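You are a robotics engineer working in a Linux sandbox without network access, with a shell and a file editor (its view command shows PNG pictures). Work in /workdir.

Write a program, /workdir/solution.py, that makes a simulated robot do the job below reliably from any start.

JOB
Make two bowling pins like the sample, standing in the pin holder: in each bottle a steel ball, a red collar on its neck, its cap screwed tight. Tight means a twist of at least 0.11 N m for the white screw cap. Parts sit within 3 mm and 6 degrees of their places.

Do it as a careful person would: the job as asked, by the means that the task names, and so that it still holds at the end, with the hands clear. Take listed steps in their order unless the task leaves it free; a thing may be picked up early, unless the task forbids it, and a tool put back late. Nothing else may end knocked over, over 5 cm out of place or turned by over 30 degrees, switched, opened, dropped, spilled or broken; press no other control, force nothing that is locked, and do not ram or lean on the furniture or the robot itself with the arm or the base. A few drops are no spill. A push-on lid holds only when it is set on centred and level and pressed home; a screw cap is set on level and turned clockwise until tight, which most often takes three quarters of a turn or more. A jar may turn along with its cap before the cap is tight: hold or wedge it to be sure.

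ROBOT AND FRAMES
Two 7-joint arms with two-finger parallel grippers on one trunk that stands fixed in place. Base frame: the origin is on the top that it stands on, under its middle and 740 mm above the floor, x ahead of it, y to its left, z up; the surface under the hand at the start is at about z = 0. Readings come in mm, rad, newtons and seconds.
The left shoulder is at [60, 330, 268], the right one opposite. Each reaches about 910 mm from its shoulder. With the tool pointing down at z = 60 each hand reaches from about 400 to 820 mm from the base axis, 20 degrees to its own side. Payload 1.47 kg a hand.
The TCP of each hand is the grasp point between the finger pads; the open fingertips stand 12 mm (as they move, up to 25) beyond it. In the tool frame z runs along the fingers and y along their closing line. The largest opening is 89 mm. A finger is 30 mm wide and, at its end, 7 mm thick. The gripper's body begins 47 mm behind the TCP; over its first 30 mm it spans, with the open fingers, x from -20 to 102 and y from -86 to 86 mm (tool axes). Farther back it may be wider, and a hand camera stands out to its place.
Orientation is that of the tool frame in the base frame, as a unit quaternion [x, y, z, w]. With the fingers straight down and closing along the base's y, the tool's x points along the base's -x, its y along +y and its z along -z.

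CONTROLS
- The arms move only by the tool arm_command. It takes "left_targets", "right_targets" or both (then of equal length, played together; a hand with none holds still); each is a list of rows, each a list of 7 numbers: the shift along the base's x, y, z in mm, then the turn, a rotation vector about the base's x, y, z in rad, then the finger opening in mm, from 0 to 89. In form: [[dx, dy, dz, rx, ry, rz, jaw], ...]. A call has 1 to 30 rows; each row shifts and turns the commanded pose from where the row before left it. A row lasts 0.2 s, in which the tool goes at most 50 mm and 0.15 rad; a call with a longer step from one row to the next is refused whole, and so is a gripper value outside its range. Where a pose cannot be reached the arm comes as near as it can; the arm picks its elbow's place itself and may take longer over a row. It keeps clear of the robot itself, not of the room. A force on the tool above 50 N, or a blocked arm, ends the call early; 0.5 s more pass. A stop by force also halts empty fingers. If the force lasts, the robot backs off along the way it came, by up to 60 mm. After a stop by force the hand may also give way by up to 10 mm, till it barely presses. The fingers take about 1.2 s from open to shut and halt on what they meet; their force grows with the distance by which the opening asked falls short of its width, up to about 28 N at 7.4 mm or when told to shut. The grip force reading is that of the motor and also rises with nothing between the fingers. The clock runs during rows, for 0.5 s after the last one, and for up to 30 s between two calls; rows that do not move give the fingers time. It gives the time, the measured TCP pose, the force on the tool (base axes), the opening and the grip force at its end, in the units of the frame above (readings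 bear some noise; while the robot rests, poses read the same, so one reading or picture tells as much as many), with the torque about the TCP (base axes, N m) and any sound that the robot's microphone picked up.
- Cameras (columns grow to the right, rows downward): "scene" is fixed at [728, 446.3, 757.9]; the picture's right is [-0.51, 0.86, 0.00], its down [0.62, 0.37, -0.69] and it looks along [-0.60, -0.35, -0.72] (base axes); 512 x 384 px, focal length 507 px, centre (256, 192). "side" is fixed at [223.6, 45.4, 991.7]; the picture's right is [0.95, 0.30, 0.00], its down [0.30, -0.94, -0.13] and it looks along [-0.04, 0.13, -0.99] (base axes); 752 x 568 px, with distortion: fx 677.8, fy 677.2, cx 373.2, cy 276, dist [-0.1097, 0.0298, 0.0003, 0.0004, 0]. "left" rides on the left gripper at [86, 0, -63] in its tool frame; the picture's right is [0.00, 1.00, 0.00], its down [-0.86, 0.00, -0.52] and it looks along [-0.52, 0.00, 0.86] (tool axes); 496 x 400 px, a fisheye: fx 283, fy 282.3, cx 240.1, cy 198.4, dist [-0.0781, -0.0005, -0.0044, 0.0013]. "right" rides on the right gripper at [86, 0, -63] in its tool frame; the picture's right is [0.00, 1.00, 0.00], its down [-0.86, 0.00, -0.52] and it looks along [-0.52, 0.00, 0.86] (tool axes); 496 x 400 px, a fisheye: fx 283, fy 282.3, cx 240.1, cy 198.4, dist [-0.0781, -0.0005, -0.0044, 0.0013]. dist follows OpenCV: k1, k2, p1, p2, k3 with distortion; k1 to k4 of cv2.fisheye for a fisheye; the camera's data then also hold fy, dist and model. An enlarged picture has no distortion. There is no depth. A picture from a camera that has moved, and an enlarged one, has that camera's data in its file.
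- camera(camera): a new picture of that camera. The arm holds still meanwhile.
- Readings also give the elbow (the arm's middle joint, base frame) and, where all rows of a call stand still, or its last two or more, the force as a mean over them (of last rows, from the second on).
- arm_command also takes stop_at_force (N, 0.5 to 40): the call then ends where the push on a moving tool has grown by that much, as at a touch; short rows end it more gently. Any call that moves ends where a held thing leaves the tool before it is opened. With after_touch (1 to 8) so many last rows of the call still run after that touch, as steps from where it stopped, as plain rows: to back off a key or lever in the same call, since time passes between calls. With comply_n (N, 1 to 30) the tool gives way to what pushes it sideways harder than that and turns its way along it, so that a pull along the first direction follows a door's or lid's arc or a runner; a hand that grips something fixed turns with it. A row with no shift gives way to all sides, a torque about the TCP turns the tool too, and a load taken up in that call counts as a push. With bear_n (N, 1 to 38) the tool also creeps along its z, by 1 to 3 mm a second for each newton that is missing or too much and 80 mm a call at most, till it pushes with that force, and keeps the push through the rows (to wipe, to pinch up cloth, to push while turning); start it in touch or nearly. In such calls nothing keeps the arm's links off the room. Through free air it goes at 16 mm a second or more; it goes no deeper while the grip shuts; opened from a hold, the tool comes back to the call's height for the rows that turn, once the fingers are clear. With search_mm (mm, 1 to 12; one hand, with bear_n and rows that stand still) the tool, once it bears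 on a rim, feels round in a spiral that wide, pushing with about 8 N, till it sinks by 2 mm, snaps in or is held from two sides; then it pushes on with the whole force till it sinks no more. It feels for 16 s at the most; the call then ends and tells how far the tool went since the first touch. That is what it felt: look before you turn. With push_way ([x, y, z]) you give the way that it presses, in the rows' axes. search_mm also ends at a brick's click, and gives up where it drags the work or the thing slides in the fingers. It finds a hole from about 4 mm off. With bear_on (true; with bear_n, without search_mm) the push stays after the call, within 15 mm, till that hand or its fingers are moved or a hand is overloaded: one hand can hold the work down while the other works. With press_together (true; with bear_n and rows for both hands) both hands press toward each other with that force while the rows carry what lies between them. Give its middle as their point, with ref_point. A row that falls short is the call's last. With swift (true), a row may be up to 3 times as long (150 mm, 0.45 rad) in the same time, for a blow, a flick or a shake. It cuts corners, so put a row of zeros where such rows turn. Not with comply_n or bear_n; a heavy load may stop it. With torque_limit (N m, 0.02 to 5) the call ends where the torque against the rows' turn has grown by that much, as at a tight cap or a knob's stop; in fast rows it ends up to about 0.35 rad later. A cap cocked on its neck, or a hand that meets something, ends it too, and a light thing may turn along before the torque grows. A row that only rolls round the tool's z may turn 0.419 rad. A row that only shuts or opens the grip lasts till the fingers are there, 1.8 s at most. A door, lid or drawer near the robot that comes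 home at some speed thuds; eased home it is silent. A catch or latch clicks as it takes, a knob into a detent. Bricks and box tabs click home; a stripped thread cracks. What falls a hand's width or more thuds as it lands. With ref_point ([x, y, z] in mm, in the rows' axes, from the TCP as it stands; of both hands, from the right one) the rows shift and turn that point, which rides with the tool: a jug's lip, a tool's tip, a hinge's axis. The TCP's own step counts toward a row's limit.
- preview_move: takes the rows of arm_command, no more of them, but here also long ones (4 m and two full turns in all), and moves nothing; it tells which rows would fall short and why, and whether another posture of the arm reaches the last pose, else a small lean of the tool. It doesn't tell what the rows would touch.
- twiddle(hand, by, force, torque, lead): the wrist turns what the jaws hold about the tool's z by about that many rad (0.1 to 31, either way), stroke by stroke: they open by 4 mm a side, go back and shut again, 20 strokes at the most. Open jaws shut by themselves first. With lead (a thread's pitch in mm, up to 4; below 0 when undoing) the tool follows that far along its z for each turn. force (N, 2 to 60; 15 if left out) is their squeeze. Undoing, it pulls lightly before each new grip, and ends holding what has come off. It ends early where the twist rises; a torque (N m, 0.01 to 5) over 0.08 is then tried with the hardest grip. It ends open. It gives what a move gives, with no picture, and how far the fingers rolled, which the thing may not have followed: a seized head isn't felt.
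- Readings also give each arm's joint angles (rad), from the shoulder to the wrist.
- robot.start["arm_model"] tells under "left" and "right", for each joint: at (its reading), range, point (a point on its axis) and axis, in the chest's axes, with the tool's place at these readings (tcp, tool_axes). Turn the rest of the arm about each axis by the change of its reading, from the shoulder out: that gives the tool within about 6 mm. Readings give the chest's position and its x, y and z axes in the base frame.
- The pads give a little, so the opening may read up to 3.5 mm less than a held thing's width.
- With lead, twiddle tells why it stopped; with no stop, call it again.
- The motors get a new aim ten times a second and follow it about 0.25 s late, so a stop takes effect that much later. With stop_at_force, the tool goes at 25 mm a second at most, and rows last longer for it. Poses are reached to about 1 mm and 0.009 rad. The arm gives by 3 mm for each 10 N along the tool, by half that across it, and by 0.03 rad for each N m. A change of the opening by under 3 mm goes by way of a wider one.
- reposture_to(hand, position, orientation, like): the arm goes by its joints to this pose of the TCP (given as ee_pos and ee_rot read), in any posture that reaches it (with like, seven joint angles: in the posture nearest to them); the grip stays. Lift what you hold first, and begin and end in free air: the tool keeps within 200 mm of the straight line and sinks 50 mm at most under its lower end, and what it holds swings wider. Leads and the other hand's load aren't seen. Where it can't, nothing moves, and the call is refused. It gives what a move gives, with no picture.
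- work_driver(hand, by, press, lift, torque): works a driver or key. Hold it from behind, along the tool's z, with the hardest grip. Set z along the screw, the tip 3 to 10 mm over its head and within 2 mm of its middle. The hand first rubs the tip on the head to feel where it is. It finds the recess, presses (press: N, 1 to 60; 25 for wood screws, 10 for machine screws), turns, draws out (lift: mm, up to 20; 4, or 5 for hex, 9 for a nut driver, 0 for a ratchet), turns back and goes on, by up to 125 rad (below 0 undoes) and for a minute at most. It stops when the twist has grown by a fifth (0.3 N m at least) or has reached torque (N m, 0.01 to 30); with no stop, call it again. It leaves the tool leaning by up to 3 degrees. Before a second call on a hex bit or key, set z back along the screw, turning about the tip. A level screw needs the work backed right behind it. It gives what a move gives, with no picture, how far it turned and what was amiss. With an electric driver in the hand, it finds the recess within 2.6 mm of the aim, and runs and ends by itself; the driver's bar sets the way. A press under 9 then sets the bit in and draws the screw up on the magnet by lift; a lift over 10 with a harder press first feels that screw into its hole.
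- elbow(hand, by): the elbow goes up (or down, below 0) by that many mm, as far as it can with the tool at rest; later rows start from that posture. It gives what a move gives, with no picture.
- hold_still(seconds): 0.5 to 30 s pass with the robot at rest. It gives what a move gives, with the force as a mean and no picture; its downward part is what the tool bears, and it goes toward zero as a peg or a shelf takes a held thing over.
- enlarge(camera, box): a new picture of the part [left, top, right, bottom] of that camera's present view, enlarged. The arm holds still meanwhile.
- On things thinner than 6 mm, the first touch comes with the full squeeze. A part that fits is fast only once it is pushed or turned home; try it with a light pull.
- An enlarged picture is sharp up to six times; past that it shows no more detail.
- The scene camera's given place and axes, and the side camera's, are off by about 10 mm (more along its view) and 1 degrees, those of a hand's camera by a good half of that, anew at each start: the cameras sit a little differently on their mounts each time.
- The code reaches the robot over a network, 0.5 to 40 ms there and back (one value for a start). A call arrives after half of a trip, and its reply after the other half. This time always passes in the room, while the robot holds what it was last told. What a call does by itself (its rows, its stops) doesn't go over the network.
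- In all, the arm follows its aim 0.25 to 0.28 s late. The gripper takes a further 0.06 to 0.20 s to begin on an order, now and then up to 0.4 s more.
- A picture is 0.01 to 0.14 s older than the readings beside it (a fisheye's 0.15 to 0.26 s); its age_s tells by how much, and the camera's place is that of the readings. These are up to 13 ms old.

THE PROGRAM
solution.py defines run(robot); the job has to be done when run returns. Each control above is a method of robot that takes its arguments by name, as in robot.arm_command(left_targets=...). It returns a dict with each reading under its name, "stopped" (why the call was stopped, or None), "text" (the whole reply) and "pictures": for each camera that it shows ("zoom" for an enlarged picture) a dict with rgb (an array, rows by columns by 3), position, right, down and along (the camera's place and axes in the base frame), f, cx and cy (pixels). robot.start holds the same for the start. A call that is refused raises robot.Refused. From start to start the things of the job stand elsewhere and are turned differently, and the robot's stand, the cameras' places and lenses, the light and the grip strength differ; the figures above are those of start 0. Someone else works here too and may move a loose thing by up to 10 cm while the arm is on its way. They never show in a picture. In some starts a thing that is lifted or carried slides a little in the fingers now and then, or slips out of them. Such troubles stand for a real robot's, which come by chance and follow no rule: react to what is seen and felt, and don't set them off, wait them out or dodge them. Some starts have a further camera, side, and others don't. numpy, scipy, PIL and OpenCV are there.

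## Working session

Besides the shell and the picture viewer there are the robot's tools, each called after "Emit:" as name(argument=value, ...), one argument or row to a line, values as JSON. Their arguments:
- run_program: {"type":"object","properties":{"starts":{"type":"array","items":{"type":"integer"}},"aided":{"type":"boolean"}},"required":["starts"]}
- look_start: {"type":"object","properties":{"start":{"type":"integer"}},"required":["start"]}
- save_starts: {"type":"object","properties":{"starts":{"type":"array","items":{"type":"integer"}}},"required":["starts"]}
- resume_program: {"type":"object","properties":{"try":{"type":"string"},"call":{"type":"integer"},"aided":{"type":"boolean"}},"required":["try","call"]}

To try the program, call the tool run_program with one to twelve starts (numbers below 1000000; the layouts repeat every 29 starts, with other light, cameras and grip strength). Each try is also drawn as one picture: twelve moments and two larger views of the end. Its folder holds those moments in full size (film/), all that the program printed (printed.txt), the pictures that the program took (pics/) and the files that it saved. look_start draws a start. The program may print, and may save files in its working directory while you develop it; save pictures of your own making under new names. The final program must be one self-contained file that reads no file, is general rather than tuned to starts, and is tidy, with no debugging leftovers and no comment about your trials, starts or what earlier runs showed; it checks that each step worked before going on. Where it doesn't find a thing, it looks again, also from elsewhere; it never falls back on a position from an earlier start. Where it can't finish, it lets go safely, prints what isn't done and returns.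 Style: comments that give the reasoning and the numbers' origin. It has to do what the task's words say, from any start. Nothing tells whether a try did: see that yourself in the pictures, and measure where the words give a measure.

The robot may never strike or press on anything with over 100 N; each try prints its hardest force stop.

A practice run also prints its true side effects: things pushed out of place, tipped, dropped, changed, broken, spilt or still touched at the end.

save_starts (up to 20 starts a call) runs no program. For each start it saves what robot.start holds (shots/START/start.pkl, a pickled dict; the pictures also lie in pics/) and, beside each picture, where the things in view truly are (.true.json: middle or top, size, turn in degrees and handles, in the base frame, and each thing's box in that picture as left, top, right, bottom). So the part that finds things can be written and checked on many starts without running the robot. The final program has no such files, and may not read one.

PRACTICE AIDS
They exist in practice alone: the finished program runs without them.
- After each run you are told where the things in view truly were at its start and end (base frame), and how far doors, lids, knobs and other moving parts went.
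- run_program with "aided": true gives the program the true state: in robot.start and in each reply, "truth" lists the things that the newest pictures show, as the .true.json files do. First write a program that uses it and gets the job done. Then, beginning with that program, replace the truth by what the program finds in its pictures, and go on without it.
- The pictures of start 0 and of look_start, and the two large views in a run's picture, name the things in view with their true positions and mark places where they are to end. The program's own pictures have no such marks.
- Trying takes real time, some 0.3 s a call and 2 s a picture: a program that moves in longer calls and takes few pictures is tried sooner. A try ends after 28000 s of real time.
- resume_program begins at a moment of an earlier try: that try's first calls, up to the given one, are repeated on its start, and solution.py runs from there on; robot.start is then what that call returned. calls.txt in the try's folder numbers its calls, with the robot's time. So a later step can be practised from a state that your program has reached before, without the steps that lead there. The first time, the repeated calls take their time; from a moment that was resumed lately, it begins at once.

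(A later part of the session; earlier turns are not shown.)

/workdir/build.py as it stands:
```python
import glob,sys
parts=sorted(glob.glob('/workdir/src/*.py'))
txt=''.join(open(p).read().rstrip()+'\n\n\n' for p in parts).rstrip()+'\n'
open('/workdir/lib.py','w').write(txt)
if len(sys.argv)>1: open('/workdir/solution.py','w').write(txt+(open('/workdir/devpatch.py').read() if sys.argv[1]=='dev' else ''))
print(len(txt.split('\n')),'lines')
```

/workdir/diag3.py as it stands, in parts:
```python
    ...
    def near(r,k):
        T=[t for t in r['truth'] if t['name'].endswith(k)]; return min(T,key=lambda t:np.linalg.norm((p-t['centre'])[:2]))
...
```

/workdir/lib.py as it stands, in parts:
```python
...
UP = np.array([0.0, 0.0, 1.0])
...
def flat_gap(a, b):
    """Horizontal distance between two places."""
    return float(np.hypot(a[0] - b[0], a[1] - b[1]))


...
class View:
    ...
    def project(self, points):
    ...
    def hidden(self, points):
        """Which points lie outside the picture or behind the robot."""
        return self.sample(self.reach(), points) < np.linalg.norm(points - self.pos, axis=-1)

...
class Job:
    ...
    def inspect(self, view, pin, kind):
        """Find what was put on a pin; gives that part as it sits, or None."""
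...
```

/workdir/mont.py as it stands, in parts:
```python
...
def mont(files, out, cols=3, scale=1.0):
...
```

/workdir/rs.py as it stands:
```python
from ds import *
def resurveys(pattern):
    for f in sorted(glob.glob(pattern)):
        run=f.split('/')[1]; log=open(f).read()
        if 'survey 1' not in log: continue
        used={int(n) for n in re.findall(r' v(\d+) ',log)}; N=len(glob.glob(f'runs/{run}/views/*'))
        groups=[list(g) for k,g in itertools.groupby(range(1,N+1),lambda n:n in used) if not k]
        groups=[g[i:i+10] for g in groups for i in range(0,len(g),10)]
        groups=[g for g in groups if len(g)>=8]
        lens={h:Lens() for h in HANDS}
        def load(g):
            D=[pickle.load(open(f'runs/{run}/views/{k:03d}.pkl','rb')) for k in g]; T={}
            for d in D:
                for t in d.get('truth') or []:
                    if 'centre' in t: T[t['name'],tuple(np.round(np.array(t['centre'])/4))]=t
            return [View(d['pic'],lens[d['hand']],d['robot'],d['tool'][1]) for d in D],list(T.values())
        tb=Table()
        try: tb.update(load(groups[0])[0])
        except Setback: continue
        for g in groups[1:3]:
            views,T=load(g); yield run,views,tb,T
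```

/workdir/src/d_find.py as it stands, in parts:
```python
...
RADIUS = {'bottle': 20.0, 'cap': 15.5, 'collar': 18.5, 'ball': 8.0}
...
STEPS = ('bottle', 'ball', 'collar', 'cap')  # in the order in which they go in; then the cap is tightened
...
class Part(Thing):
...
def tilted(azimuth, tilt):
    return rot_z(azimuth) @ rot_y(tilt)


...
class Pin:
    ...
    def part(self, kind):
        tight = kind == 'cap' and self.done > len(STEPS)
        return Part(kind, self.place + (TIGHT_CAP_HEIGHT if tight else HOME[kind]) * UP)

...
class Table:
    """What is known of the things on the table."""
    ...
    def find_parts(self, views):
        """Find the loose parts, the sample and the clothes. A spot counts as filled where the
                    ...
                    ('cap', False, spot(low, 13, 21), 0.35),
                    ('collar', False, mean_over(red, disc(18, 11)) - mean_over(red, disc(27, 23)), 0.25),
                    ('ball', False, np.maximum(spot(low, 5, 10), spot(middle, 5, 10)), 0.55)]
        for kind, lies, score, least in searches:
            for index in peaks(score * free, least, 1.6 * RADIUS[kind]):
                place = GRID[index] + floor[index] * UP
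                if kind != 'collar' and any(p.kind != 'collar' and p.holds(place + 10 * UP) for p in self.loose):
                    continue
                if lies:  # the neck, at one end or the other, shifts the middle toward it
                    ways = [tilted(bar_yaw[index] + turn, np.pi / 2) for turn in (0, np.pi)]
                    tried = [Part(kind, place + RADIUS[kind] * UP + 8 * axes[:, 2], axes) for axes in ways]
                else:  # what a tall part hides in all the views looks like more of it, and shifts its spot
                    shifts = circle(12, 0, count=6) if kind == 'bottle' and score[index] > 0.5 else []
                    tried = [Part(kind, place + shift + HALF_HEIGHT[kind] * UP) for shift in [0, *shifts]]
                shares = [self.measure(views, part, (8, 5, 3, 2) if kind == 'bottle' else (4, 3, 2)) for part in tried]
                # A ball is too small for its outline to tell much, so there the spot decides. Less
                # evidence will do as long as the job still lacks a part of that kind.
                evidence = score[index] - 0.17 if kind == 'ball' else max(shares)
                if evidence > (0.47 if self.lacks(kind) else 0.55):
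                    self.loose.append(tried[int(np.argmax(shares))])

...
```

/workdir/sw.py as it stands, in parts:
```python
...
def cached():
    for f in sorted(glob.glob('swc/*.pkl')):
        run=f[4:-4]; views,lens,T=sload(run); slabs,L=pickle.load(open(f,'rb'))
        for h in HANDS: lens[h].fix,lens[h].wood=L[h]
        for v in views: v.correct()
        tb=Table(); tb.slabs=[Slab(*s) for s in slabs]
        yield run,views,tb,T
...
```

View /workdir/v/m.png

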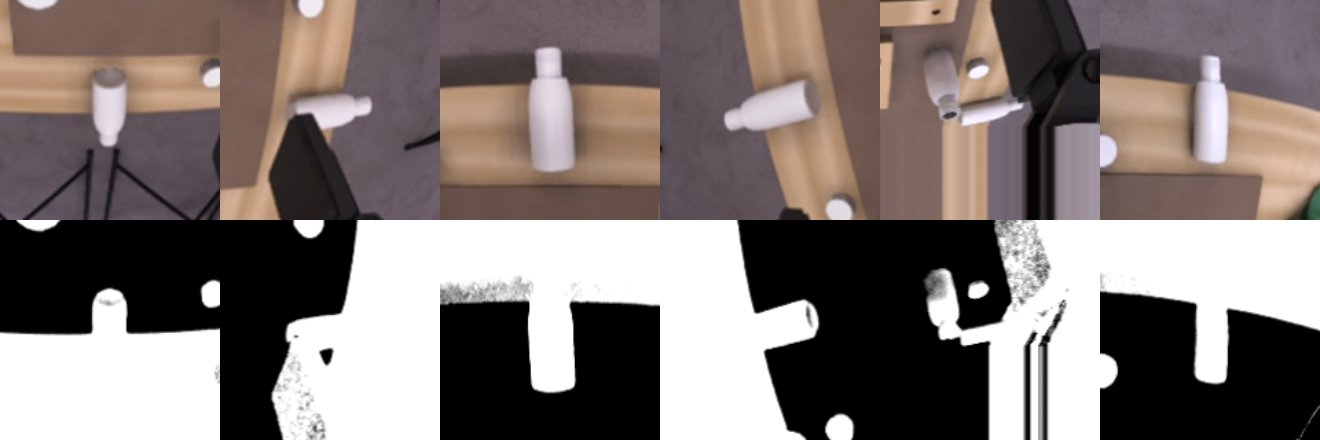

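```bash
cd /workdir && (OMP_NUM_THREADS=1 python3 sw.py 0 & OMP_NUM_THREADS=1 python3 sw.py 1; wait) 2>&1 | tail -5; ls swc | wc -l; cat > /tmp/e.py <<'EOF'
import sys; sys.path.insert(0,'/workdir'); from ed import *
sub('d_find.py','''                if lies:  # the neck, at one end or the other, shifts the middle toward it
                    ways = [tilted(bar_yaw[index] + turn, np.pi / 2) for turn in (0, np.pi)]
                    tried = [Part(kind, place + RADIUS[kind] * UP + 8 * axes[:, 2], axes) for axes in ways]
''','''                if lies:  # the neck, at either end, counts for little in the search, and for nothing over the floor
                    ways = [tilted(bar_yaw[index] + turn, np.pi / 2) for turn in (0, np.pi)]
                    tried = [Part(kind, place + RADIUS[kind] * UP + shift * axes[:, 2], axes)
                             for axes in ways for shift in (-12, -2, 8, 18, 28)]
''')
EOF
python3 /tmp/e.py; python3 build.py; cat > t81.py <<'EOF'
from rs import *; import lib, sw
m0=Table.measure; L=[]
def m(self,views,part,reaches):
    r=m0(self,views,part,reaches)
    if part.kind=='bottle' and part.tilt>1: L.append((r,part))
    return r
Table.measure=m
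g0=glob.glob
sw.glob.glob=lambda p:[f for f in g0(p) if not p.startswith('swc') or int(f.split('start')[1][:-4])%29 in (2,8,20,21)]
for run,views,tb,T in sw.cached():
    L.clear(); t=time.time(); tb.find_parts(views)
    b=[t for t in T if t['name'].endswith('bottle') and t['tilt']>20]
    if not b: continue
    c=np.array(b[0]['centre']); near=[(r,p) for r,p in L if flat_gap(p.pos,c)<60]; best=max(near,key=lambda x:x[0])
    print(run,int(run.split('start')[1])%29,'err %.1f'%flat_gap(best[1].pos,c),' '.join('%d'%(100*r) for r,p in near[:10]),'| far %.2f'%max([r for r,p in L if flat_gap(p.pos,c)>=60]+[0]),'%.0fs'%(time.time()-t))
EOF
python3 t81.py; cat runs/0[4-7]*/log.txt | grep "measure<look_closely" | awk '{split($8,a,"/"); print $7, a[1]}' | sort -k1,1 -k2,2n | awk '{if ($1!=p) {n=0; printf "\n%s:",$1}; p=$1; if (n++<14) printf " %s",$2}'
```

```text
041_start133 the work board and the holder were not found
142
1907 lines
038_start79 21 err 1.7 31 37 89 90 90 32 50 50 43 40 | far 0.32 6s
039_start49 20 err 0.9 34 53 88 88 88 36 51 51 51 45 | far 0.39 5s
040_start107 20 err 0.7 33 60 85 85 85 34 49 50 49 46 | far 0.38 5s
040_start108 21 err 1.0 33 32 88 89 89 37 50 50 44 39 | far 0.33 6s
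040_start95 8 err 1.5 36 48 89 89 89 42 50 50 50 43 | far 0.40 5s
046_start153 8 err 1.4 34 78 85 85 46 41 39 50 49 45 | far 0.34 5s
047_start153 8 err 1.4 39 82 89 89 48 43 31 50 51 48 | far 0.33 5s
047_start165 20 err 0.6 39 62 83 83 83 33 46 47 48 44 | far 0.40 6s
047_start166 21 err 0.4 31 37 72 88 88 31 50 50 44 40 | far 0.31 7s
048_start176 2 err 1.6 34 50 88 88 67 42 34 48 48 43 | far 0.32 6s
048_start182 8 err 0.8 34 49 91 91 52 44 33 50 50 43 | far 0.36 6s
049_start194 20 err 0.4 35 51 89 89 88 34 51 51 51 46 | far 0.36 6s
067_start263 2 err 1.4 30 54 91 91 91 45 50 49 50 42 | far 0.34 6s
067_start281 20 err 0.4 36 45 91 91 90 35 53 53 53 47 | far 0.38 6s
068_start328195 2 err 0.7 37 50 95 95 95 45 39 54 54 46 | far 0.35 6s
071_start619606 21 err 1.6 34 35 79 89 88 39 53 53 53 42 | far 0.38 7s
071_start656098 2 err 0.6 31 47 88 88 55 42 33 48 48 39 | far 0.30 6s
071_start703096 20 err 1.0 31 48 84 84 84 35 50 49 50 45 | far 0.43 7s
071_start799654 8 err 1.1 32 37 89 89 89 42 37 49 48 41 | far 0.35 6s
075_start29002 2 err 1.6 37 93 94 94 49 46 34 52 52 46 | far 0.35 6s
075_start29008 8 err 0.8 35 52 88 88 46 43 35 51 51 44 | far 0.34 6s
075_start29020 20 err 1.3 31 60 89 89 89 37 50 50 50 45 | far 0.41 6s
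075_start29021 21 err 1.9 31 31 50 84 83 32 50 50 40 36 | far 0.32 7s

ball: 0.36 0.36 0.39 0.39 0.41 0.41 0.41 0.42 0.42 0.43 0.44 0.46 0.50 0.50
bottle: 0.19 0.54 0.66 0.67 0.67 0.68 0.69 0.69 0.78 0.78 0.79 0.79 0.81 0.83
cap: 0.63 0.68 0.84 0.85 0.85 0.85 0.86 0.86 0.86 0.86 0.86 0.87 0.87 0.87
collar: 0.54 0.60 0.64 0.77 0.78 0.80 0.81 0.81 0.82 0.82 0.82 0.84 0.84 0.84
```

```bash
cd /workdir && cat > /tmp/e.py <<'EOF'
import sys; sys.path.insert(0,'/workdir'); from ed import *
sub('d_find.py','''                # A ball is too small for its outline to tell much, so there the spot decides. Less
                # evidence will do as long as the job still lacks a part of that kind.
                evidence = score[index] - 0.17 if kind == 'ball' else max(shares)
''','''                # A ball is too small for its outline to tell much, so there the spot decides; a lying bottle fits
                # by half even the wrong way round. Less will do as long as the job lacks a part of that kind.
                evidence = score[index] - 0.17 if kind == 'ball' else max(shares) - 0.13 * lies
''')
EOF
python3 /tmp/e.py; python3 build.py dev; cat > t82.py <<'EOF'
# margins of the survey: evidence of true and of false candidates
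from rs import *; import lib, sw, inspect, textwrap
src=textwrap.dedent(inspect.getsource(lib.Table.find_parts)).replace("            if evidence >","            REC.append((kind,lies,evidence,float(score[index]),least,tried[int(np.argmax(shares))]))\n            if evidence >")
lib.REC=REC=[]; exec(src,lib.__dict__); Table.find_parts=lib.find_parts
g0=glob.glob; k=int(sys.argv[1])
sw.glob.glob=lambda p:sorted(g0(p))[k::2] if p.startswith('swc') else g0(p)
out=[]
for run,views,tb,T in sw.cached():
    if int(run[:3])<int(sys.argv[2]): continue
    REC.clear(); tb.find_parts(views)
    P=[(t['name'].split()[-1],np.array(t['centre'])) for t in T if t['name'].split()[-1] in STEPS]
    for kind,lies,e,s,least,p in REC:
        d=min([np.linalg.norm(c-p.pos) for kk,c in P if kk==kind]+[999]); out.append((kind,lies,round(e,2),round(s,2),round(d,1),p in tb.loose,run,p.pos.round().tolist()))
    if len(tb.loose)!=8: print(run,[p.kind for p in tb.loose])
pickle.dump(out,open(f'/tmp/m{k}.pkl','wb'))
EOF
cat > t83.py <<'EOF'
import pickle
O=sum((pickle.load(open(f'/tmp/m{k}.pkl','rb')) for k in (0,1)),[])
for key in sorted({o[:2] for o in O}):
    A=[o for o in O if o[:2]==key]; tr=[o for o in A if o[4]<7]; fa=[o for o in A if o[4]>=7]
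    f=lambda L:' '.join('%.2f/%.2f(%s)'%(o[2],o[3],o[6].replace('_start',':')) for o in L)
    print(key,len(tr),'err',max(o[4] for o in tr),'\n  low evidence',f(sorted(tr,key=lambda o:o[2])[:4]),'\n  low score',f(sorted(tr,key=lambda o:o[3])[:3]),'\n  false',f(sorted(fa,key=lambda o:-o[2])[:4]))
EOF
(OMP_NUM_THREADS=1 python3 t82.py 0 0 & OMP_NUM_THREADS=1 python3 t82.py 1 0; wait); python3 t83.py
```

```text
1907 lines
066_start2911 ['cap', 'cap', 'collar', 'collar']
074_start755634 ['bottle', 'cap', 'cap', 'collar', 'collar', 'ball']
('ball', False) 281 err 5.3 
  low evidence 0.53/0.70(051:196) 0.55/0.72(075:29008) 0.55/0.72(041:135) 0.56/0.73(046:153) 
  low score 0.53/0.70(051:196) 0.55/0.72(075:29008) 0.55/0.72(041:135) 
  false 0.47/0.64(046:157) 0.47/0.64(051:202) 0.47/0.64(051:215) 0.46/0.63(075:29028)
('bottle', False) 257 err 2.3 
  low evidence 0.66/0.71(071:340695) 0.67/0.80(051:207) 0.69/0.76(048:175) 0.69/0.81(051:219) 
  low score 0.74/0.57(046:157) 0.83/0.61(046:131) 0.79/0.62(041:128) 
  false 0.26/0.42(040:108) 0.24/0.49(041:132) 0.22/0.42(049:191) 0.21/0.58(048:184)
('bottle', True) 23 err 2.1 
  low evidence 0.70/0.79(047:165) 0.71/0.86(071:703096) 0.71/0.87(075:29021) 0.73/0.80(040:107) 
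  low score 0.70/0.79(047:165) 0.73/0.80(040:107) 0.76/0.80(049:194) 
  false 0.35/0.49(041:128) 0.35/0.52(039:57) 0.35/0.56(075:29012) 0.35/0.45(075:29012)
('cap', False) 284 err 2.4 
  low evidence 0.58/0.76(052:207) 0.61/0.75(051:207) 0.69/0.76(068:95066) 0.71/0.92(075:29011) 
  low score 0.80/0.65(068:95066) 0.80/0.66(052:207) 0.80/0.67(051:207) 
  false 0.39/0.44(051:207) 0.37/0.47(038:74) 0.35/0.50(047:164) 0.35/0.45(046:152)
('collar', False) 284 err 2.5 
  low evidence 0.75/0.92(048:178) 0.76/0.91(046:154) 0.79/0.76(068:62904) 0.79/0.76(071:340695) 
  low score 0.91/0.72(051:196) 0.82/0.74(074:755634) 0.79/0.76(068:62904) 
  false 0.14/0.32(039:57)
```

Emit:
run_program(
  starts=[58021,58000,58001,58004,58005,58006,58007,58009,58014,58016,58017,58028],
  aided=true,
)

```text
start 58021: the program ran to its end; ended at 607 s after 361 calls; force stops 0; side effects: none; picture: runs/076_start58021/film.png
truly, at the start (base frame, mm): empty white bottle middle [486.0, 23.0, 19.0], turned 93.0 degrees; steel ball middle [179.0, 169.0, 8.0], turned -160.0 degrees; red collar middle [169.0, 301.0, 5.0], turned 8.0 degrees; empty white bottle middle [369.0, 187.0, 62.0], turned -90.0 degrees; steel ball middle [319.0, 408.0, 14.0], turned 31.0 degrees; red collar middle [201.0, 389.0, 9.0], turned 72.0 degrees; white screw cap middle [435.0, 150.0, 10.0], turned -154.0 degrees; white screw cap middle [370.0, 386.0, 16.0], turned -154.0 degrees; red t-shirt middle [348.0, 580.0, 22.0]; pin work board middle [310.0, 160.0, 73.0], turned 90.0 degrees; pin holder middle [270.0, 160.0, 15.0], turned 90.0 degrees; folded t-shirt middle [89.0, 550.0, 31.0], turned 91.0 degrees; folded t-shirt middle [90.0, 558.0, 10.0], turned 89.0 degrees; green long-sleeved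 shirt middle [319.0, -251.0, 26.0]
truly, at the end (base frame, mm): empty white bottle middle [272.0, 118.0, 68.0], turned -151.0 degrees; steel ball middle [272.0, 118.0, 24.0], turned -175.0 degrees; red collar middle [105.0, 364.0, 5.0], turned 3.0 degrees; empty white bottle middle [272.0, 203.0, 68.0], turned -92.0 degrees; steel ball middle [272.0, 203.0, 24.0], turned -94.0 degrees; red collar middle [272.0, 118.0, 101.0], turned 119.0 degrees; white screw cap middle [272.0, 118.0, 118.0], turned 65.0 degrees; white screw cap middle [370.0, 386.0, 16.0], turned -154.0 degrees; red t-shirt middle [348.0, 580.0, 22.0]; green long-sleeved shirt middle [319.0, -251.0, 26.0]; folded t-shirt middle [89.0, 550.0, 31.0], turned 91.0 degrees; folded t-shirt middle [90.0, 558.0, 10.0], turned 89.0 degrees
Setback: the right hand did not get hold of the collar
Setback: no collar was found
Setback: no collar was found
Setback: no collar was found
Setback: no collar was found
Not done for one pin: put the collar in, put the cap in, tighten the cap

start 58000: the program ran to its end; ended at 558 s after 357 calls; force stops 0; side effects: none; picture: runs/076_start58000/film.png
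truly, at the start (base frame, mm): empty white bottle middle [165.0, 276.0, 56.0], turned 17.0 degrees; steel ball middle [282.0, 435.0, 8.0], turned 57.0 degrees; red collar middle [421.0, 133.0, 9.0], turned -120.0 degrees; empty white bottle middle [149.0, 149.0, 56.0], turned 64.0 degrees; steel ball middle [317.0, 404.0, 14.0], turned -59.0 degrees; red collar middle [400.0, 259.0, 11.0], turned 12.0 degrees; white screw cap middle [298.0, 42.0, 16.0], turned -175.0 degrees; white screw cap middle [348.0, -55.0, 16.0], turned -147.0 degrees; red t-shirt middle [348.0, 580.0, 22.0]; pin work board middle [310.0, 160.0, 73.0], turned 90.0 degrees; pin holder middle [270.0, 160.0, 15.0], turned 90.0 degrees; folded t-shirt middle [89.0, 550.0, 31.0], turned 91.0 degrees; folded t-shirt middle [89.0, 558.0, 10.0], turned 89.0 degrees; green long-sleeved shirt middle [319.0, -251.0, 26.0]
truly, at the end (base frame, mm): empty white bottle middle [271.0, 203.0, 68.0], turned 11.0 degrees; steel ball middle [271.0, 203.0, 24.0], turned -66.0 degrees; red collar middle [272.0, 116.0, 101.0], turned -151.0 degrees; empty white bottle middle [272.0, 116.0, 68.0], turned 56.0 degrees; steel ball middle [272.0, 116.0, 24.0], turned -95.0 degrees; red collar middle [271.0, 204.0, 101.0], turned 17.0 degrees; white screw cap middle [271.0, 203.0, 118.0], turned 28.0 degrees; white screw cap middle [272.0, 116.0, 118.0], turned 66.0 degrees; red t-shirt middle [348.0, 580.0, 22.0]; green long-sleeved shirt middle [319.0, -251.0, 26.0]; folded t-shirt middle [89.0, 550.0, 31.0], turned 91.0 degrees; folded t-shirt middle [89.0, 558.0, 10.0], turned 89.0 degrees
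Setback: the right hand did not get hold of the cap
Both pins are made.

start 58001: the program ran to its end; ended at 519 s after 330 calls; force stops 0; side effects: none; picture: runs/076_start58001/film.png
truly, at the start (base frame, mm): empty white bottle middle [167.0, 115.0, 56.0], turned -161.0 degrees; steel ball middle [390.0, 22.0, 14.0], turned -156.0 degrees; red collar middle [453.0, 98.0, 5.0], turned -51.0 degrees; empty white bottle middle [461.0, 233.0, 56.0], turned 148.0 degrees; steel ball middle [171.0, -7.0, 8.0], turned -75.0 degrees; red collar middle [359.0, 171.0, 11.0], turned -148.0 degrees; white screw cap middle [206.0, 297.0, 15.0], turned -84.0 degrees; white screw cap middle [408.0, 352.0, 16.0], turned -45.0 degrees; pin work board middle [310.0, 160.0, 73.0], turned 90.0 degrees; red t-shirt middle [348.0, 580.0, 22.0]; pin holder middle [270.0, 160.0, 15.0], turned 90.0 degrees; green long-sleeved shirt middle [319.0, -251.0, 26.0]; folded t-shirt middle [89.0, 550.0, 31.0], turned 91.0 degrees; folded t-shirt middle [90.0, 558.0, 10.0], turned 89.0 degrees
truly, at the end (base frame, mm): empty white bottle middle [272.0, 117.0, 68.0], turned -160.0 degrees; steel ball middle [269.0, 203.0, 24.0], turned 126.0 degrees; red collar middle [272.0, 118.0, 101.0], turned -51.0 degrees; empty white bottle middle [269.0, 203.0, 68.0], turned 179.0 degrees; steel ball middle [272.0, 117.0, 24.0], turned -106.0 degrees; red collar middle [270.0, 203.0, 101.0], turned -139.0 degrees; white screw cap middle [272.0, 117.0, 118.0], turned 163.0 degrees; white screw cap middle [269.0, 203.0, 118.0], turned 119.0 degrees; red t-shirt middle [348.0, 580.0, 22.0]; green long-sleeved shirt middle [319.0, -251.0, 26.0]; folded t-shirt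 middle [89.0, 550.0, 31.0], turned 91.0 degrees; folded t-shirt middle [90.0, 558.0, 10.0], turned 89.0 degrees
Both pins are made.

start 58004: the program ran to its end; ended at 520 s after 332 calls; force stops 0; side effects: none; picture: runs/076_start58004/film.png
truly, at the start (base frame, mm): empty white bottle middle [457.0, 204.0, 56.0], turned 149.0 degrees; steel ball middle [201.0, 239.0, 8.0], turned 22.0 degrees; red collar middle [120.0, 233.0, 5.0], turned 141.0 degrees; empty white bottle middle [403.0, -5.0, 62.0], turned 33.0 degrees; steel ball middle [181.0, 121.0, 8.0], turned 163.0 degrees; red collar middle [390.0, 385.0, 11.0], turned 20.0 degrees; white screw cap middle [307.0, -56.0, 16.0], turned -141.0 degrees; white screw cap middle [282.0, 420.0, 13.0], turned -163.0 degrees; red t-shirt middle [348.0, 580.0, 22.0]; pin work board middle [310.0, 160.0, 73.0], turned 90.0 degrees; pin holder middle [270.0, 160.0, 15.0], turned 90.0 degrees; green long-sleeved shirt middle [319.0, -251.0, 26.0]; folded t-shirt middle [89.0, 550.0, 31.0], turned 91.0 degrees; folded t-shirt middle [90.0, 558.0, 10.0], turned 89.0 degrees
truly, at the end (base frame, mm): empty white bottle middle [271.0, 202.0, 68.0], turned 177.0 degrees; steel ball middle [271.0, 202.0, 24.0], turned -119.0 degrees; red collar middle [269.0, 117.0, 101.0], turned 155.0 degrees; empty white bottle middle [270.0, 117.0, 68.0], turned 84.0 degrees; steel ball middle [270.0, 117.0, 24.0], turned -180.0 degrees; red collar middle [271.0, 202.0, 101.0], turned 2.0 degrees; white screw cap middle [270.0, 117.0, 118.0], turned 77.0 degrees; white screw cap middle [271.0, 202.0, 118.0], turned -34.0 degrees; red t-shirt middle [348.0, 580.0, 22.0]; green long-sleeved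 shirt middle [319.0, -251.0, 26.0]; folded t-shirt middle [89.0, 550.0, 31.0], turned 91.0 degrees; folded t-shirt middle [90.0, 558.0, 10.0], turned 89.0 degrees
Both pins are made.

start 58005: the program ran to its end; ended at 515 s after 332 calls; force stops 0; side effects: none; picture: runs/076_start58005/film.png
truly, at the start (base frame, mm): empty white bottle middle [115.0, -15.0, 56.0], turned 172.0 degrees; steel ball middle [426.0, 150.0, 8.0], turned 86.0 degrees; red collar middle [387.0, 196.0, 11.0], turned -71.0 degrees; empty white bottle middle [281.0, 38.0, 62.0], turned 103.0 degrees; steel ball middle [238.0, 388.0, 14.0], turned 85.0 degrees; red collar middle [143.0, 205.0, 5.0], turned 58.0 degrees; white screw cap middle [408.0, -45.0, 16.0], turned -158.0 degrees; white screw cap middle [452.0, 200.0, 10.0], turned 84.0 degrees; red t-shirt middle [348.0, 580.0, 22.0]; pin work board middle [310.0, 160.0, 73.0], turned 90.0 degrees; pin holder middle [270.0, 160.0, 15.0], turned 90.0 degrees; green long-sleeved shirt middle [319.0, -251.0, 26.0]; folded t-shirt middle [89.0, 550.0, 31.0], turned 91.0 degrees; folded t-shirt middle [89.0, 558.0, 10.0], turned 89.0 degrees
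truly, at the end (base frame, mm): empty white bottle middle [273.0, 119.0, 68.0], turned 166.0 degrees; steel ball middle [273.0, 119.0, 24.0], turned -13.0 degrees; red collar middle [274.0, 119.0, 101.0], turned -87.0 degrees; empty white bottle middle [270.0, 205.0, 68.0], turned 116.0 degrees; steel ball middle [270.0, 205.0, 24.0], turned 21.0 degrees; red collar middle [269.0, 205.0, 101.0], turned 30.0 degrees; white screw cap middle [273.0, 119.0, 118.0], turned 68.0 degrees; white screw cap middle [270.0, 205.0, 118.0], turned -59.0 degrees; red t-shirt middle [348.0, 580.0, 22.0]; green long-sleeved shirt middle [319.0, -251.0, 26.0]; folded t-shirt middle [89.0, 550.0, 31.0], turned 91.0 degrees; folded t-shirt middle [89.0, 558.0, 10.0], turned 89.0 degrees
Both pins are made.

start 58006: the program ran to its end; ended at 516 s after 338 calls; force stops 0; side effects: none; picture: runs/076_start58006/film.png
truly, at the start (base frame, mm): empty white bottle middle [252.0, -44.0, 62.0], turned 141.0 degrees; steel ball middle [296.0, 133.0, 14.0], turned 142.0 degrees; red collar middle [374.0, 256.0, 8.0], turned -143.0 degrees; empty white bottle middle [335.0, 38.0, 62.0], turned 155.0 degrees; steel ball middle [114.0, 13.0, 8.0], turned -159.0 degrees; red collar middle [87.0, 60.0, 5.0], turned 4.0 degrees; white screw cap middle [409.0, 155.0, 10.0], turned -32.0 degrees; white screw cap middle [303.0, 364.0, 15.0], turned -130.0 degrees; red t-shirt middle [298.0, 530.0, 22.0]; pin work board middle [260.0, 110.0, 73.0], turned 90.0 degrees; pin holder middle [220.0, 110.0, 15.0], turned 90.0 degrees; green long-sleeved shirt middle [269.0, -301.0, 26.0]; folded t-shirt middle [39.0, 500.0, 31.0], turned 91.0 degrees
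truly, at the end (base frame, mm): empty white bottle middle [217.0, 70.0, 68.0], turned 135.0 degrees; steel ball middle [216.0, 155.0, 24.0], turned 94.0 degrees; red collar middle [216.0, 156.0, 101.0], turned -115.0 degrees; empty white bottle middle [216.0, 155.0, 68.0], turned -175.0 degrees; steel ball middle [217.0, 70.0, 24.0], turned 146.0 degrees; red collar middle [216.0, 70.0, 101.0], turned 12.0 degrees; white screw cap middle [217.0, 70.0, 118.0], turned 155.0 degrees; white screw cap middle [216.0, 155.0, 118.0], turned 178.0 degrees; red t-shirt middle [298.0, 530.0, 22.0]; green long-sleeved shirt middle [269.0, -301.0, 26.0]
Both pins are made.

start 58007: the program ran to its end; ended at 524 s after 325 calls; force stops 0; side effects: none; picture: runs/076_start58007/film.png
truly, at the start (base frame, mm): empty white bottle middle [105.0, 143.0, 56.0], turned 3.0 degrees; steel ball middle [192.0, 359.0, 8.0], turned 106.0 degrees; red collar middle [336.0, 398.0, 11.0], turned 154.0 degrees; empty white bottle middle [345.0, -36.0, 62.0], turned 102.0 degrees; steel ball middle [184.0, 210.0, 8.0], turned -168.0 degrees; red collar middle [403.0, 260.0, 11.0], turned -58.0 degrees; white screw cap middle [394.0, 387.0, 16.0], turned 4.0 degrees; white screw cap middle [448.0, -10.0, 10.0], turned -2.0 degrees; red t-shirt middle [348.0, 580.0, 22.0]; pin work board middle [310.0, 160.0, 73.0], turned 90.0 degrees; pin holder middle [270.0, 160.0, 15.0], turned 90.0 degrees; folded t-shirt middle [89.0, 550.0, 31.0], turned 91.0 degrees
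truly, at the end (base frame, mm): empty white bottle middle [270.0, 204.0, 68.0], turned -36.0 degrees; steel ball middle [270.0, 204.0, 24.0], turned 173.0 degrees; red collar middle [269.0, 204.0, 101.0], turned 140.0 degrees; empty white bottle middle [270.0, 116.0, 68.0], turned 124.0 degrees; steel ball middle [270.0, 116.0, 24.0], turned -165.0 degrees; red collar middle [270.0, 115.0, 101.0], turned -37.0 degrees; white screw cap middle [270.0, 204.0, 118.0], turned 133.0 degrees; white screw cap middle [270.0, 116.0, 118.0], turned -172.0 degrees; red t-shirt middle [348.0, 580.0, 22.0]; green long-sleeved shirt middle [319.0, -251.0, 26.0]; folded t-shirt middle [89.0, 550.0, 31.0], turned 91.0 degrees; folded t-shirt middle [90.0, 558.0, 10.0], turned 89.0 degrees
Both pins are made.

start 58009: the program ran to its end; ended at 519 s after 328 calls; force stops 0; side effects: none; picture: runs/076_start58009/film.png
truly, at the start (base frame, mm): empty white bottle middle [417.0, 217.0, 56.0], turned 63.0 degrees; steel ball middle [126.0, 29.0, 8.0], turned -29.0 degrees; red collar middle [363.0, 137.0, 10.0], turned -146.0 degrees; empty white bottle middle [101.0, 173.0, 56.0], turned 66.0 degrees; steel ball middle [273.0, -39.0, 14.0], turned -163.0 degrees; red collar middle [355.0, 367.0, 11.0], turned 130.0 degrees; white screw cap middle [355.0, -49.0, 16.0], turned -5.0 degrees; white screw cap middle [283.0, 43.0, 16.0], turned 148.0 degrees; pin work board middle [260.0, 160.0, 73.0], turned 90.0 degrees; green long-sleeved shirt middle [269.0, -251.0, 26.0]; pin holder middle [220.0, 160.0, 15.0], turned 90.0 degrees; red t-shirt middle [298.0, 580.0, 22.0]
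truly, at the end (base frame, mm): empty white bottle middle [223.0, 205.0, 68.0], turned 93.0 degrees; steel ball middle [223.0, 205.0, 24.0], turned -50.0 degrees; red collar middle [218.0, 118.0, 101.0], turned -115.0 degrees; empty white bottle middle [219.0, 118.0, 68.0], turned 52.0 degrees; steel ball middle [219.0, 118.0, 24.0], turned -162.0 degrees; red collar middle [224.0, 205.0, 101.0], turned 73.0 degrees; white screw cap middle [219.0, 118.0, 118.0], turned -179.0 degrees; white screw cap middle [223.0, 205.0, 118.0], turned 6.0 degrees; red t-shirt middle [298.0, 580.0, 22.0]; green long-sleeved shirt middle [269.0, -251.0, 26.0]
Both pins are made.

start 58014: the program ran to its end; ended at 525 s after 336 calls; force stops 0; side effects: none; picture: runs/076_start58014/film.png
truly, at the start (base frame, mm): empty white bottle middle [374.0, 332.0, 62.0], turned -148.0 degrees; steel ball middle [159.0, 452.0, 8.0], turned -56.0 degrees; red collar middle [275.0, 536.0, 5.0], turned -40.0 degrees; empty white bottle middle [135.0, 155.0, 56.0], turned -85.0 degrees; steel ball middle [165.0, 497.0, 8.0], turned -79.0 degrees; red collar middle [449.0, 358.0, 5.0], turned -78.0 degrees; white screw cap middle [400.0, 187.0, 16.0], turned -103.0 degrees; white screw cap middle [399.0, 249.0, 16.0], turned -141.0 degrees; folded t-shirt middle [89.0, 650.0, 31.0], turned 91.0 degrees; folded t-shirt middle [90.0, 658.0, 10.0], turned 89.0 degrees; green long-sleeved shirt middle [319.0, -151.0, 26.0]; red t-shirt middle [348.0, 680.0, 22.0]; pin work board middle [310.0, 260.0, 73.0], turned 90.0 degrees; pin holder middle [270.0, 260.0, 15.0], turned 90.0 degrees
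truly, at the end (base frame, mm): empty white bottle middle [270.0, 306.0, 68.0], turned -172.0 degrees; steel ball middle [271.0, 220.0, 24.0], turned -159.0 degrees; red collar middle [270.0, 306.0, 101.0], turned -149.0 degrees; empty white bottle middle [271.0, 220.0, 68.0], turned -93.0 degrees; steel ball middle [270.0, 306.0, 24.0], turned -33.0 degrees; red collar middle [271.0, 219.0, 101.0], turned -104.0 degrees; white screw cap middle [271.0, 220.0, 118.0], turned 95.0 degrees; white screw cap middle [270.0, 306.0, 118.0], turned 106.0 degrees; red t-shirt middle [348.0, 680.0, 22.0]; green long-sleeved shirt middle [319.0, -151.0, 26.0]; folded t-shirt middle [89.0, 650.0, 31.0], turned 91.0 degrees; folded t-shirt middle [90.0, 658.0, 10.0], turned 89.0 degrees
Both pins are made.

start 58016: the program ran to its end; ended at 502 s after 324 calls; force stops 0; side effects: none; picture: runs/076_start58016/film.png
truly, at the start (base frame, mm): empty white bottle middle [404.0, 86.0, 62.0], turned 154.0 degrees; steel ball middle [408.0, 297.0, 14.0], turned -27.0 degrees; red collar middle [377.0, 206.0, 11.0], turned 5.0 degrees; empty white bottle middle [466.0, 263.0, 56.0], turned 118.0 degrees; steel ball middle [455.0, 149.0, 8.0], turned -122.0 degrees; red collar middle [204.0, 331.0, 10.0], turned -82.0 degrees; white screw cap middle [408.0, 382.0, 16.0], turned 48.0 degrees; white screw cap middle [303.0, 68.0, 16.0], turned -28.0 degrees; red t-shirt middle [348.0, 630.0, 22.0]; pin work board middle [310.0, 210.0, 73.0], turned 90.0 degrees; green long-sleeved shirt middle [319.0, -201.0, 26.0]; pin holder middle [270.0, 210.0, 15.0], turned 90.0 degrees; folded t-shirt middle [89.0, 600.0, 31.0], turned 91.0 degrees; folded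 t-shirt middle [90.0, 608.0, 10.0], turned 89.0 degrees
truly, at the end (base frame, mm): empty white bottle middle [271.0, 169.0, 68.0], turned 138.0 degrees; steel ball middle [268.0, 255.0, 24.0], turned -82.0 degrees; red collar middle [271.0, 169.0, 101.0], turned -17.0 degrees; empty white bottle middle [268.0, 255.0, 68.0], turned 114.0 degrees; steel ball middle [271.0, 169.0, 24.0], turned -156.0 degrees; red collar middle [268.0, 255.0, 101.0], turned -79.0 degrees; white screw cap middle [268.0, 255.0, 118.0], turned 165.0 degrees; white screw cap middle [271.0, 169.0, 118.0], turned 172.0 degrees; red t-shirt middle [348.0, 630.0, 22.0]; green long-sleeved shirt middle [319.0, -201.0, 26.0]; folded t-shirt middle [89.0, 600.0, 31.0], turned 91.0 degrees; folded t-shirt middle [90.0, 608.0, 10.0], turned 89.0 degrees
Both pins are made.

start 58017: the program ran to its end; ended at 524 s after 342 calls; force stops 0; side effects: none; picture: runs/076_start58017/film.png
truly, at the start (base frame, mm): empty white bottle middle [324.0, 66.0, 62.0], turned 96.0 degrees; steel ball middle [266.0, -24.0, 14.0], turned 33.0 degrees; red collar middle [80.0, 196.0, 5.0], turned 126.0 degrees; empty white bottle middle [90.0, 14.0, 56.0], turned -37.0 degrees; steel ball middle [411.0, 69.0, 8.0], turned -140.0 degrees; red collar middle [208.0, 399.0, 11.0], turned 166.0 degrees; white screw cap middle [405.0, 117.0, 10.0], turned -138.0 degrees; white screw cap middle [344.0, 370.0, 16.0], turned 54.0 degrees; red t-shirt middle [298.0, 580.0, 22.0]; pin work board middle [260.0, 160.0, 73.0], turned 90.0 degrees; pin holder middle [220.0, 160.0, 15.0], turned 90.0 degrees; green long-sleeved shirt middle [269.0, -251.0, 26.0]
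truly, at the end (base frame, mm): empty white bottle middle [221.0, 206.0, 68.0], turned 125.0 degrees; steel ball middle [220.0, 119.0, 24.0], turned 26.0 degrees; red collar middle [220.0, 118.0, 101.0], turned 150.0 degrees; empty white bottle middle [220.0, 119.0, 68.0], turned -68.0 degrees; steel ball middle [221.0, 206.0, 24.0], turned -106.0 degrees; red collar middle [221.0, 207.0, 101.0], turned -119.0 degrees; white screw cap middle [220.0, 119.0, 118.0], turned 79.0 degrees; white screw cap middle [221.0, 206.0, 118.0], turned 176.0 degrees; red t-shirt middle [298.0, 580.0, 22.0]; green long-sleeved shirt middle [269.0, -251.0, 26.0]
Both pins are made.

start 58028: the program ran to its end; ended at 576 s after 344 calls; force stops 0; side effects: none; picture: runs/076_start58028/film.png
truly, at the start (base frame, mm): empty white bottle middle [380.0, 169.0, 56.0], turned -90.0 degrees; steel ball middle [388.0, 404.0, 8.0], turned -44.0 degrees; red collar middle [358.0, 485.0, 11.0], turned 124.0 degrees; empty white bottle middle [250.0, 103.0, 62.0], turned 64.0 degrees; steel ball middle [113.0, 192.0, 8.0], turned -90.0 degrees; red collar middle [314.0, 332.0, 11.0], turned 34.0 degrees; white screw cap middle [397.0, 580.0, 10.0], turned -77.0 degrees; white screw cap middle [74.0, 452.0, 10.0], turned 146.0 degrees; green long-sleeved shirt middle [269.0, -101.0, 26.0]; red t-shirt middle [298.0, 730.0, 22.0]; pin holder middle [220.0, 310.0, 15.0], turned 90.0 degrees; pin work board middle [260.0, 310.0, 73.0], turned 90.0 degrees
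truly, at the end (base frame, mm): empty white bottle middle [221.0, 355.0, 68.0], turned -41.0 degrees; steel ball middle [221.0, 355.0, 24.0], turned -54.0 degrees; red collar middle [221.0, 356.0, 101.0], turned -175.0 degrees; empty white bottle middle [223.0, 269.0, 68.0], turned 66.0 degrees; steel ball middle [223.0, 269.0, 24.0], turned -93.0 degrees; red collar middle [223.0, 269.0, 101.0], turned 59.0 degrees; white screw cap middle [221.0, 355.0, 118.0], turned -122.0 degrees; white screw cap middle [223.0, 269.0, 118.0], turned -156.0 degrees; red t-shirt middle [298.0, 730.0, 22.0]; green long-sleeved shirt middle [269.0, -101.0, 26.0]
Both pins are made.
```

```bash
cd /workdir && sed -n 1,175p src/b_arm.py; cat > t84.py <<'EOF'
from rs import *; import mont
c=np.array(eval(sys.argv[2]),float); ims=[]
for run,views,tb,T in resurveys(f'runs/{sys.argv[1]}/log.txt'):
    for v in views:
        u=v.project(c)
        if 0<u[0]<496 and 0<u[1]<400:
            im=cv2.resize(cv2.getRectSubPix(np.ascontiguousarray(v.rgb[...,::-1]),(100,100),tuple(map(float,u))),(200,200)); cv2.putText(im,str(v.hidden(c[None])[0]),(2,14),0,0.5,(0,255,0)); ims.append(im)
mont.mont(ims,'/workdir/v/m.png',7)
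EOF
python3 t84.py 076_start58021 105,364,10
```

```text
# ---------------------------------------------------------------- kinematics

# Link vectors and joint ranges as robot.start["arm_model"] gives them, reduced to the
# pose with all joints at zero. The left arm is the mirror image of the right one.
SHOULDER = {'left': np.array([60.0, 330, 268]), 'right': np.array([60.0, -330, 268])}
JOINT_SIGN = {'left': np.array([-1.0, 1, -1, 1, -1, 1, -1]), 'right': np.ones(7)}
UPPER_ARM = np.array([52.5, 0, 293])
FOREARM = np.array([-77.5, 0, 342.5])
WRIST_TO_TCP = np.array([-76, 0, 246.8])
HALF_TURN = np.diag([-1.0, -1, 1])
JOINT_LOW = np.array([-3.054, -2.024, -3.054, -0.052, -3.054, -1.658, -3.054])
JOINT_HIGH = np.array([3.054, 2.059, 3.054, 3.159, 3.054, 3.106, 3.054])


def link_frames(hand, q):
    """Axes and origins of the seven links for one posture or many; the last is the tool."""
    t = np.asarray(q) * JOINT_SIGN[hand]
    axes = [rot_z(t[..., 0])]
    for j in range(1, 7):
        axes.append(axes[-1] @ (rot_y if j % 2 else rot_z)(t[..., j]))
    axes[6] = axes[6] @ HALF_TURN
    shoulder = SHOULDER[hand] + 0 * t[..., :3]
    elbow = shoulder + axes[2] @ UPPER_ARM
    wrist = elbow + axes[3] @ FOREARM
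    return axes, [shoulder] * 3 + [elbow, wrist, wrist, wrist + axes[5] @ WRIST_TO_TCP]


def tool_pose(hand, q):
    axes, origins = link_frames(hand, q)
    return origins[6], axes[6]


def postures(hand, pos, axes, samples=240):
    """All postures that reach a tool pose: joint 7 is sampled, the rest follow in closed form.
    They keep clear of the joints' ends and of the straight elbow, so that rows can go on. Those
    with the forearm turned over are left out, since the robot finds no way into them."""
    t7 = np.linspace(JOINT_LOW[6], JOINT_HIGH[6], samples)
    r6 = axes @ HALF_TURN @ rot_z(-t7)
    wrist = pos - SHOULDER[hand] - r6 @ WRIST_TO_TCP
    a, b = np.linalg.norm(UPPER_ARM), np.linalg.norm(FOREARM)
    cos4 = ((wrist ** 2).sum(1) - a * a - b * b) / (2 * a * b)
    t4 = (np.arctan2(UPPER_ARM[0], UPPER_ARM[2]) - np.arctan2(FOREARM[0], FOREARM[2])
          + np.arccos(np.clip(cos4, -1, 1)))
    in4 = rot_y(-t4) @ UPPER_ARM + FOREARM
    in6 = np.einsum('nji,nj->ni', r6, wrist)
    sin5 = -in6[:, 1] / (in4[:, 0] + 1e-9)
    valid = (cos4 > -1) & (cos4 < 0.94) & (abs(sin5) < 1)
    t5 = np.arcsin(np.clip(sin5, -1, 1))
    t6 = np.arctan2(in4[:, 0] * np.cos(t5), in4[:, 2]) - np.arctan2(in6[:, 0], in6[:, 2])
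    r3 = r6 @ rot_y(-t6) @ rot_z(-t5) @ rot_y(-t4)
    found = []
    for s in (1, -1):
        q = JOINT_SIGN[hand] * np.stack([
            np.arctan2(s * r3[:, 1, 2], s * r3[:, 0, 2]), s * np.arccos(np.clip(r3[:, 2, 2], -1, 1)),
            np.arctan2(s * r3[:, 2, 1], -s * r3[:, 2, 0]), t4, t5,
            (t6 + np.pi) % (2 * np.pi) - np.pi, t7], 1)
        found.append(q[valid & ((q > JOINT_LOW + 0.12) & (q < JOINT_HIGH - 0.12)).all(1)])
    return np.vstack(found)


def nearest_posture(hand, pos, axes, like):
    """The posture that short rows from `like` lead to, or None where they would fall short."""
    q = np.array(like, float)
    for _ in range(25):
        frames, origins = link_frames(hand, q)
        error = np.r_[(pos - origins[6]) / 300, Rotation.from_matrix(axes @ frames[6].T).as_rotvec()]
        if np.linalg.norm(error) < 3e-4:
            return q if (q > JOINT_LOW + 0.05).all() and (q < JOINT_HIGH - 0.05).all() else None
        hinge = np.array([frames[j][:, 1 if j % 2 else 2] for j in range(7)]) * JOINT_SIGN[hand][:, None]
        jacobian = np.c_[np.cross(hinge, origins[6] - np.array(origins)) / 300, hinge].T
        step = jacobian.T @ np.linalg.solve(jacobian @ jacobian.T + 1e-3 * np.eye(6), error)
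        q += step * min(1.0, 0.25 / abs(step).max())
    return None


def plain_posture(hand, bearing, reach, height, roll=0.0):
    """The posture with the whole arm in one upright plane and the fingers straight down."""
    wrist = np.array([reach + WRIST_TO_TCP[0], height + WRIST_TO_TCP[2] - SHOULDER[hand][2]])
    a, b, c = np.linalg.norm(UPPER_ARM), np.linalg.norm(FOREARM), np.linalg.norm(wrist)
    upper, fore = np.arctan2(UPPER_ARM[0], UPPER_ARM[2]), np.arctan2(FOREARM[0], FOREARM[2])
    t2 = np.arctan2(*wrist) - np.arccos((a * a + c * c - b * b) / (2 * a * c)) - upper
    t4 = upper - fore + np.arccos((c * c - a * a - b * b) / (2 * a * b))
    return np.array([bearing * JOINT_SIGN[hand][0], t2, 0, t4, 0, np.pi - t2 - t4, roll])


# ---------------------------------------------------------------- shapes and clearance

def chain(*knots):
    """Spheres (x, y, z, radius) strung closely along a polyline."""
    knots = np.array(knots, float)
    spheres = [knots[:1]]
    for a, b in zip(knots, knots[1:]):
        count = int(np.ceil(np.linalg.norm((b - a)[:3]) / min(a[3], b[3])))
        spheres.append(np.linspace(a, b, count + 1)[1:])
    return np.vstack(spheres)


# The left arm's links, each in its own frame, traced from pictures of the robot.
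LINKS = [
    np.vstack([chain((0, 0, -268, 64), (0, 0, -215, 50), (0, 0, -110, 50), (0, 20, 0, 48), (0, -70, 0, 48))]),
    chain((0, -70, 40, 47), (0, -70, 110, 46), (0, 0, 110, 46)),
    chain((0, 0, 160, 44), (0, 0, 260, 42), (52, 70, 293, 46)),
    chain((0, 70, 0, 44), (-77, 70, 70, 42), (-77, -10, 75, 42), (-77, 0, 170, 42)),
    chain((0, 0, -150, 42), (0, 60, -100, 35), (0, 85, -50, 32), (0, 80, 0, 36)),
    chain((0, 60, 0, 38), (0, -15, 0, 40), (-76, 0, 0, 42), (-76, 0, 60, 40))]
LINK_OF = np.concatenate([np.full(len(link), j) for j, link in enumerate(LINKS)])
# The camera post between the arms and its plate, which the robot does not avoid by itself.
POST = np.vstack([chain((-5, 0, 0, 16), (-145, 0, 800, 16)), [(-8, 0, 65, 36)]]
                 + [chain((-110, y, 78, 15), (56, y, 105, 13)) for y in (-15, 15)])
# The robot halts any hand that comes into this zone round its left column (mapped with preview_move).
KEEP_OUT = np.array([(67, 333, z, 77.0) for z in range(62, 240, 25)])
# Gripper body, rear box, flange, camera and its boom, in the tool frame.
GRIPPER_BODY = np.array(
    [(4, y, -70, 25) for y in (-30, -10, 10, 30)] + [(0, y, z, 36) for y in (-18, 18) for z in (-105, -135)]
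    + [(-42, 0, -98, 22), (0, 0, -175, 50), (90, 0, -80, 22), (72, 0, -98, 15), (52, 0, -113, 15)], float)
FINGER_HALF_WIDTH = 15.0


def fingertip(opening):
    """How far the tips stand beyond the TCP: they swing on 55 mm links, 12 open and 25 at most."""
    return float(np.sqrt(55 ** 2 - (opening / 2 - 9) ** 2) - 30)


def gripper_spheres(opening):
    tip, half = fingertip(opening), opening / 2
    knuckle = np.interp(opening, [0, 16, 37, 55, 89], [55, 61, 69, 76, 87]) - 9
    knuckle_z = np.interp(opening, [0, 16, 37, 55, 89], [-41, -43, -48, -55, -70])
    finger = np.array(
        [(x, half + 3.5, tip - d, 3.5) for x in (-11.5, -4, 4, 11.5) for d in (3.5, 9.5)]
        + [(x, half + 6.5, tip - d, 6.5) for x in (-9, 0, 9) for d in (18, 27, 36)]
        + [(0, half + 9, tip - 46, 11), (0, half + 17, tip - 60, 11), (0, knuckle, knuckle_z, 10),
           (0, (knuckle + 40) / 2, (knuckle_z - 95) / 2, 13)])
    return np.vstack([finger, finger * [1, -1, 1, 1], GRIPPER_BODY])


def arm_spheres(hand, q):
    """Centres (postures x spheres x 3) and radii of the links' spheres."""
    axes, origins = link_frames(hand, np.atleast_2d(q))
    mirror = [1, 1 if hand == 'left' else -1, 1]
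    centres = [(link[:, :3] * mirror) @ axes[j].transpose(0, 2, 1) + origins[j][:, None]
               for j, link in enumerate(LINKS)]
    return np.concatenate(centres, 1), np.concatenate([link[:, 3] for link in LINKS])


def block(centre, top, radius=0.0, half=(0.0, 0.0), yaw=0.0):
    """An upright obstacle: a rectangle grown by a radius, from the table up to its top."""
    return [centre[0], centre[1], np.cos(yaw), np.sin(yaw), half[0], half[1], radius, top]


FAR = 100.0  # obstacles farther than this from all the spheres' centres matter to no plan


def block_distance(points, b):
    """Distance from each point (n x 3) to the nearest block."""
    b = b[near_box(points, np.c_[b[:, :2], np.minimum(b[:, 7], points[:, 2].min())],
                   np.hypot(b[:, 4], b[:, 5]) + b[:, 6])].astype(np.float32)
    x, y, z = points.T[..., None]
    dx, dy = x - b[:, 0], y - b[:, 1]
    u, v = abs(dx * b[:, 2] + dy * b[:, 3]) - b[:, 4], abs(dy * b[:, 2] - dx * b[:, 3]) - b[:, 5]
    side = np.hypot(np.maximum(u, 0), np.maximum(v, 0)) + np.minimum(np.maximum(u, v), 0) - b[:, 6]
    above = z - b[:, 7]
    distance = np.hypot(np.maximum(side, 0), np.maximum(above, 0)) + np.minimum(np.maximum(side, above), 0)
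    return distance.min(1, initial=np.inf)


def sphere_distance(points, spheres):
    spheres = spheres[near_box(points, spheres[:, :3], spheres[:, 3])]
    return (cdist(spheres[:, :3], points) - spheres[:, 3:]).min(0, initial=np.inf)


def near_box(points, centres, radii):
    return np.linalg.norm(centres - np.clip(centres, points.min(0), points.max(0)), axis=1) < radii + FAR


class Space:
```

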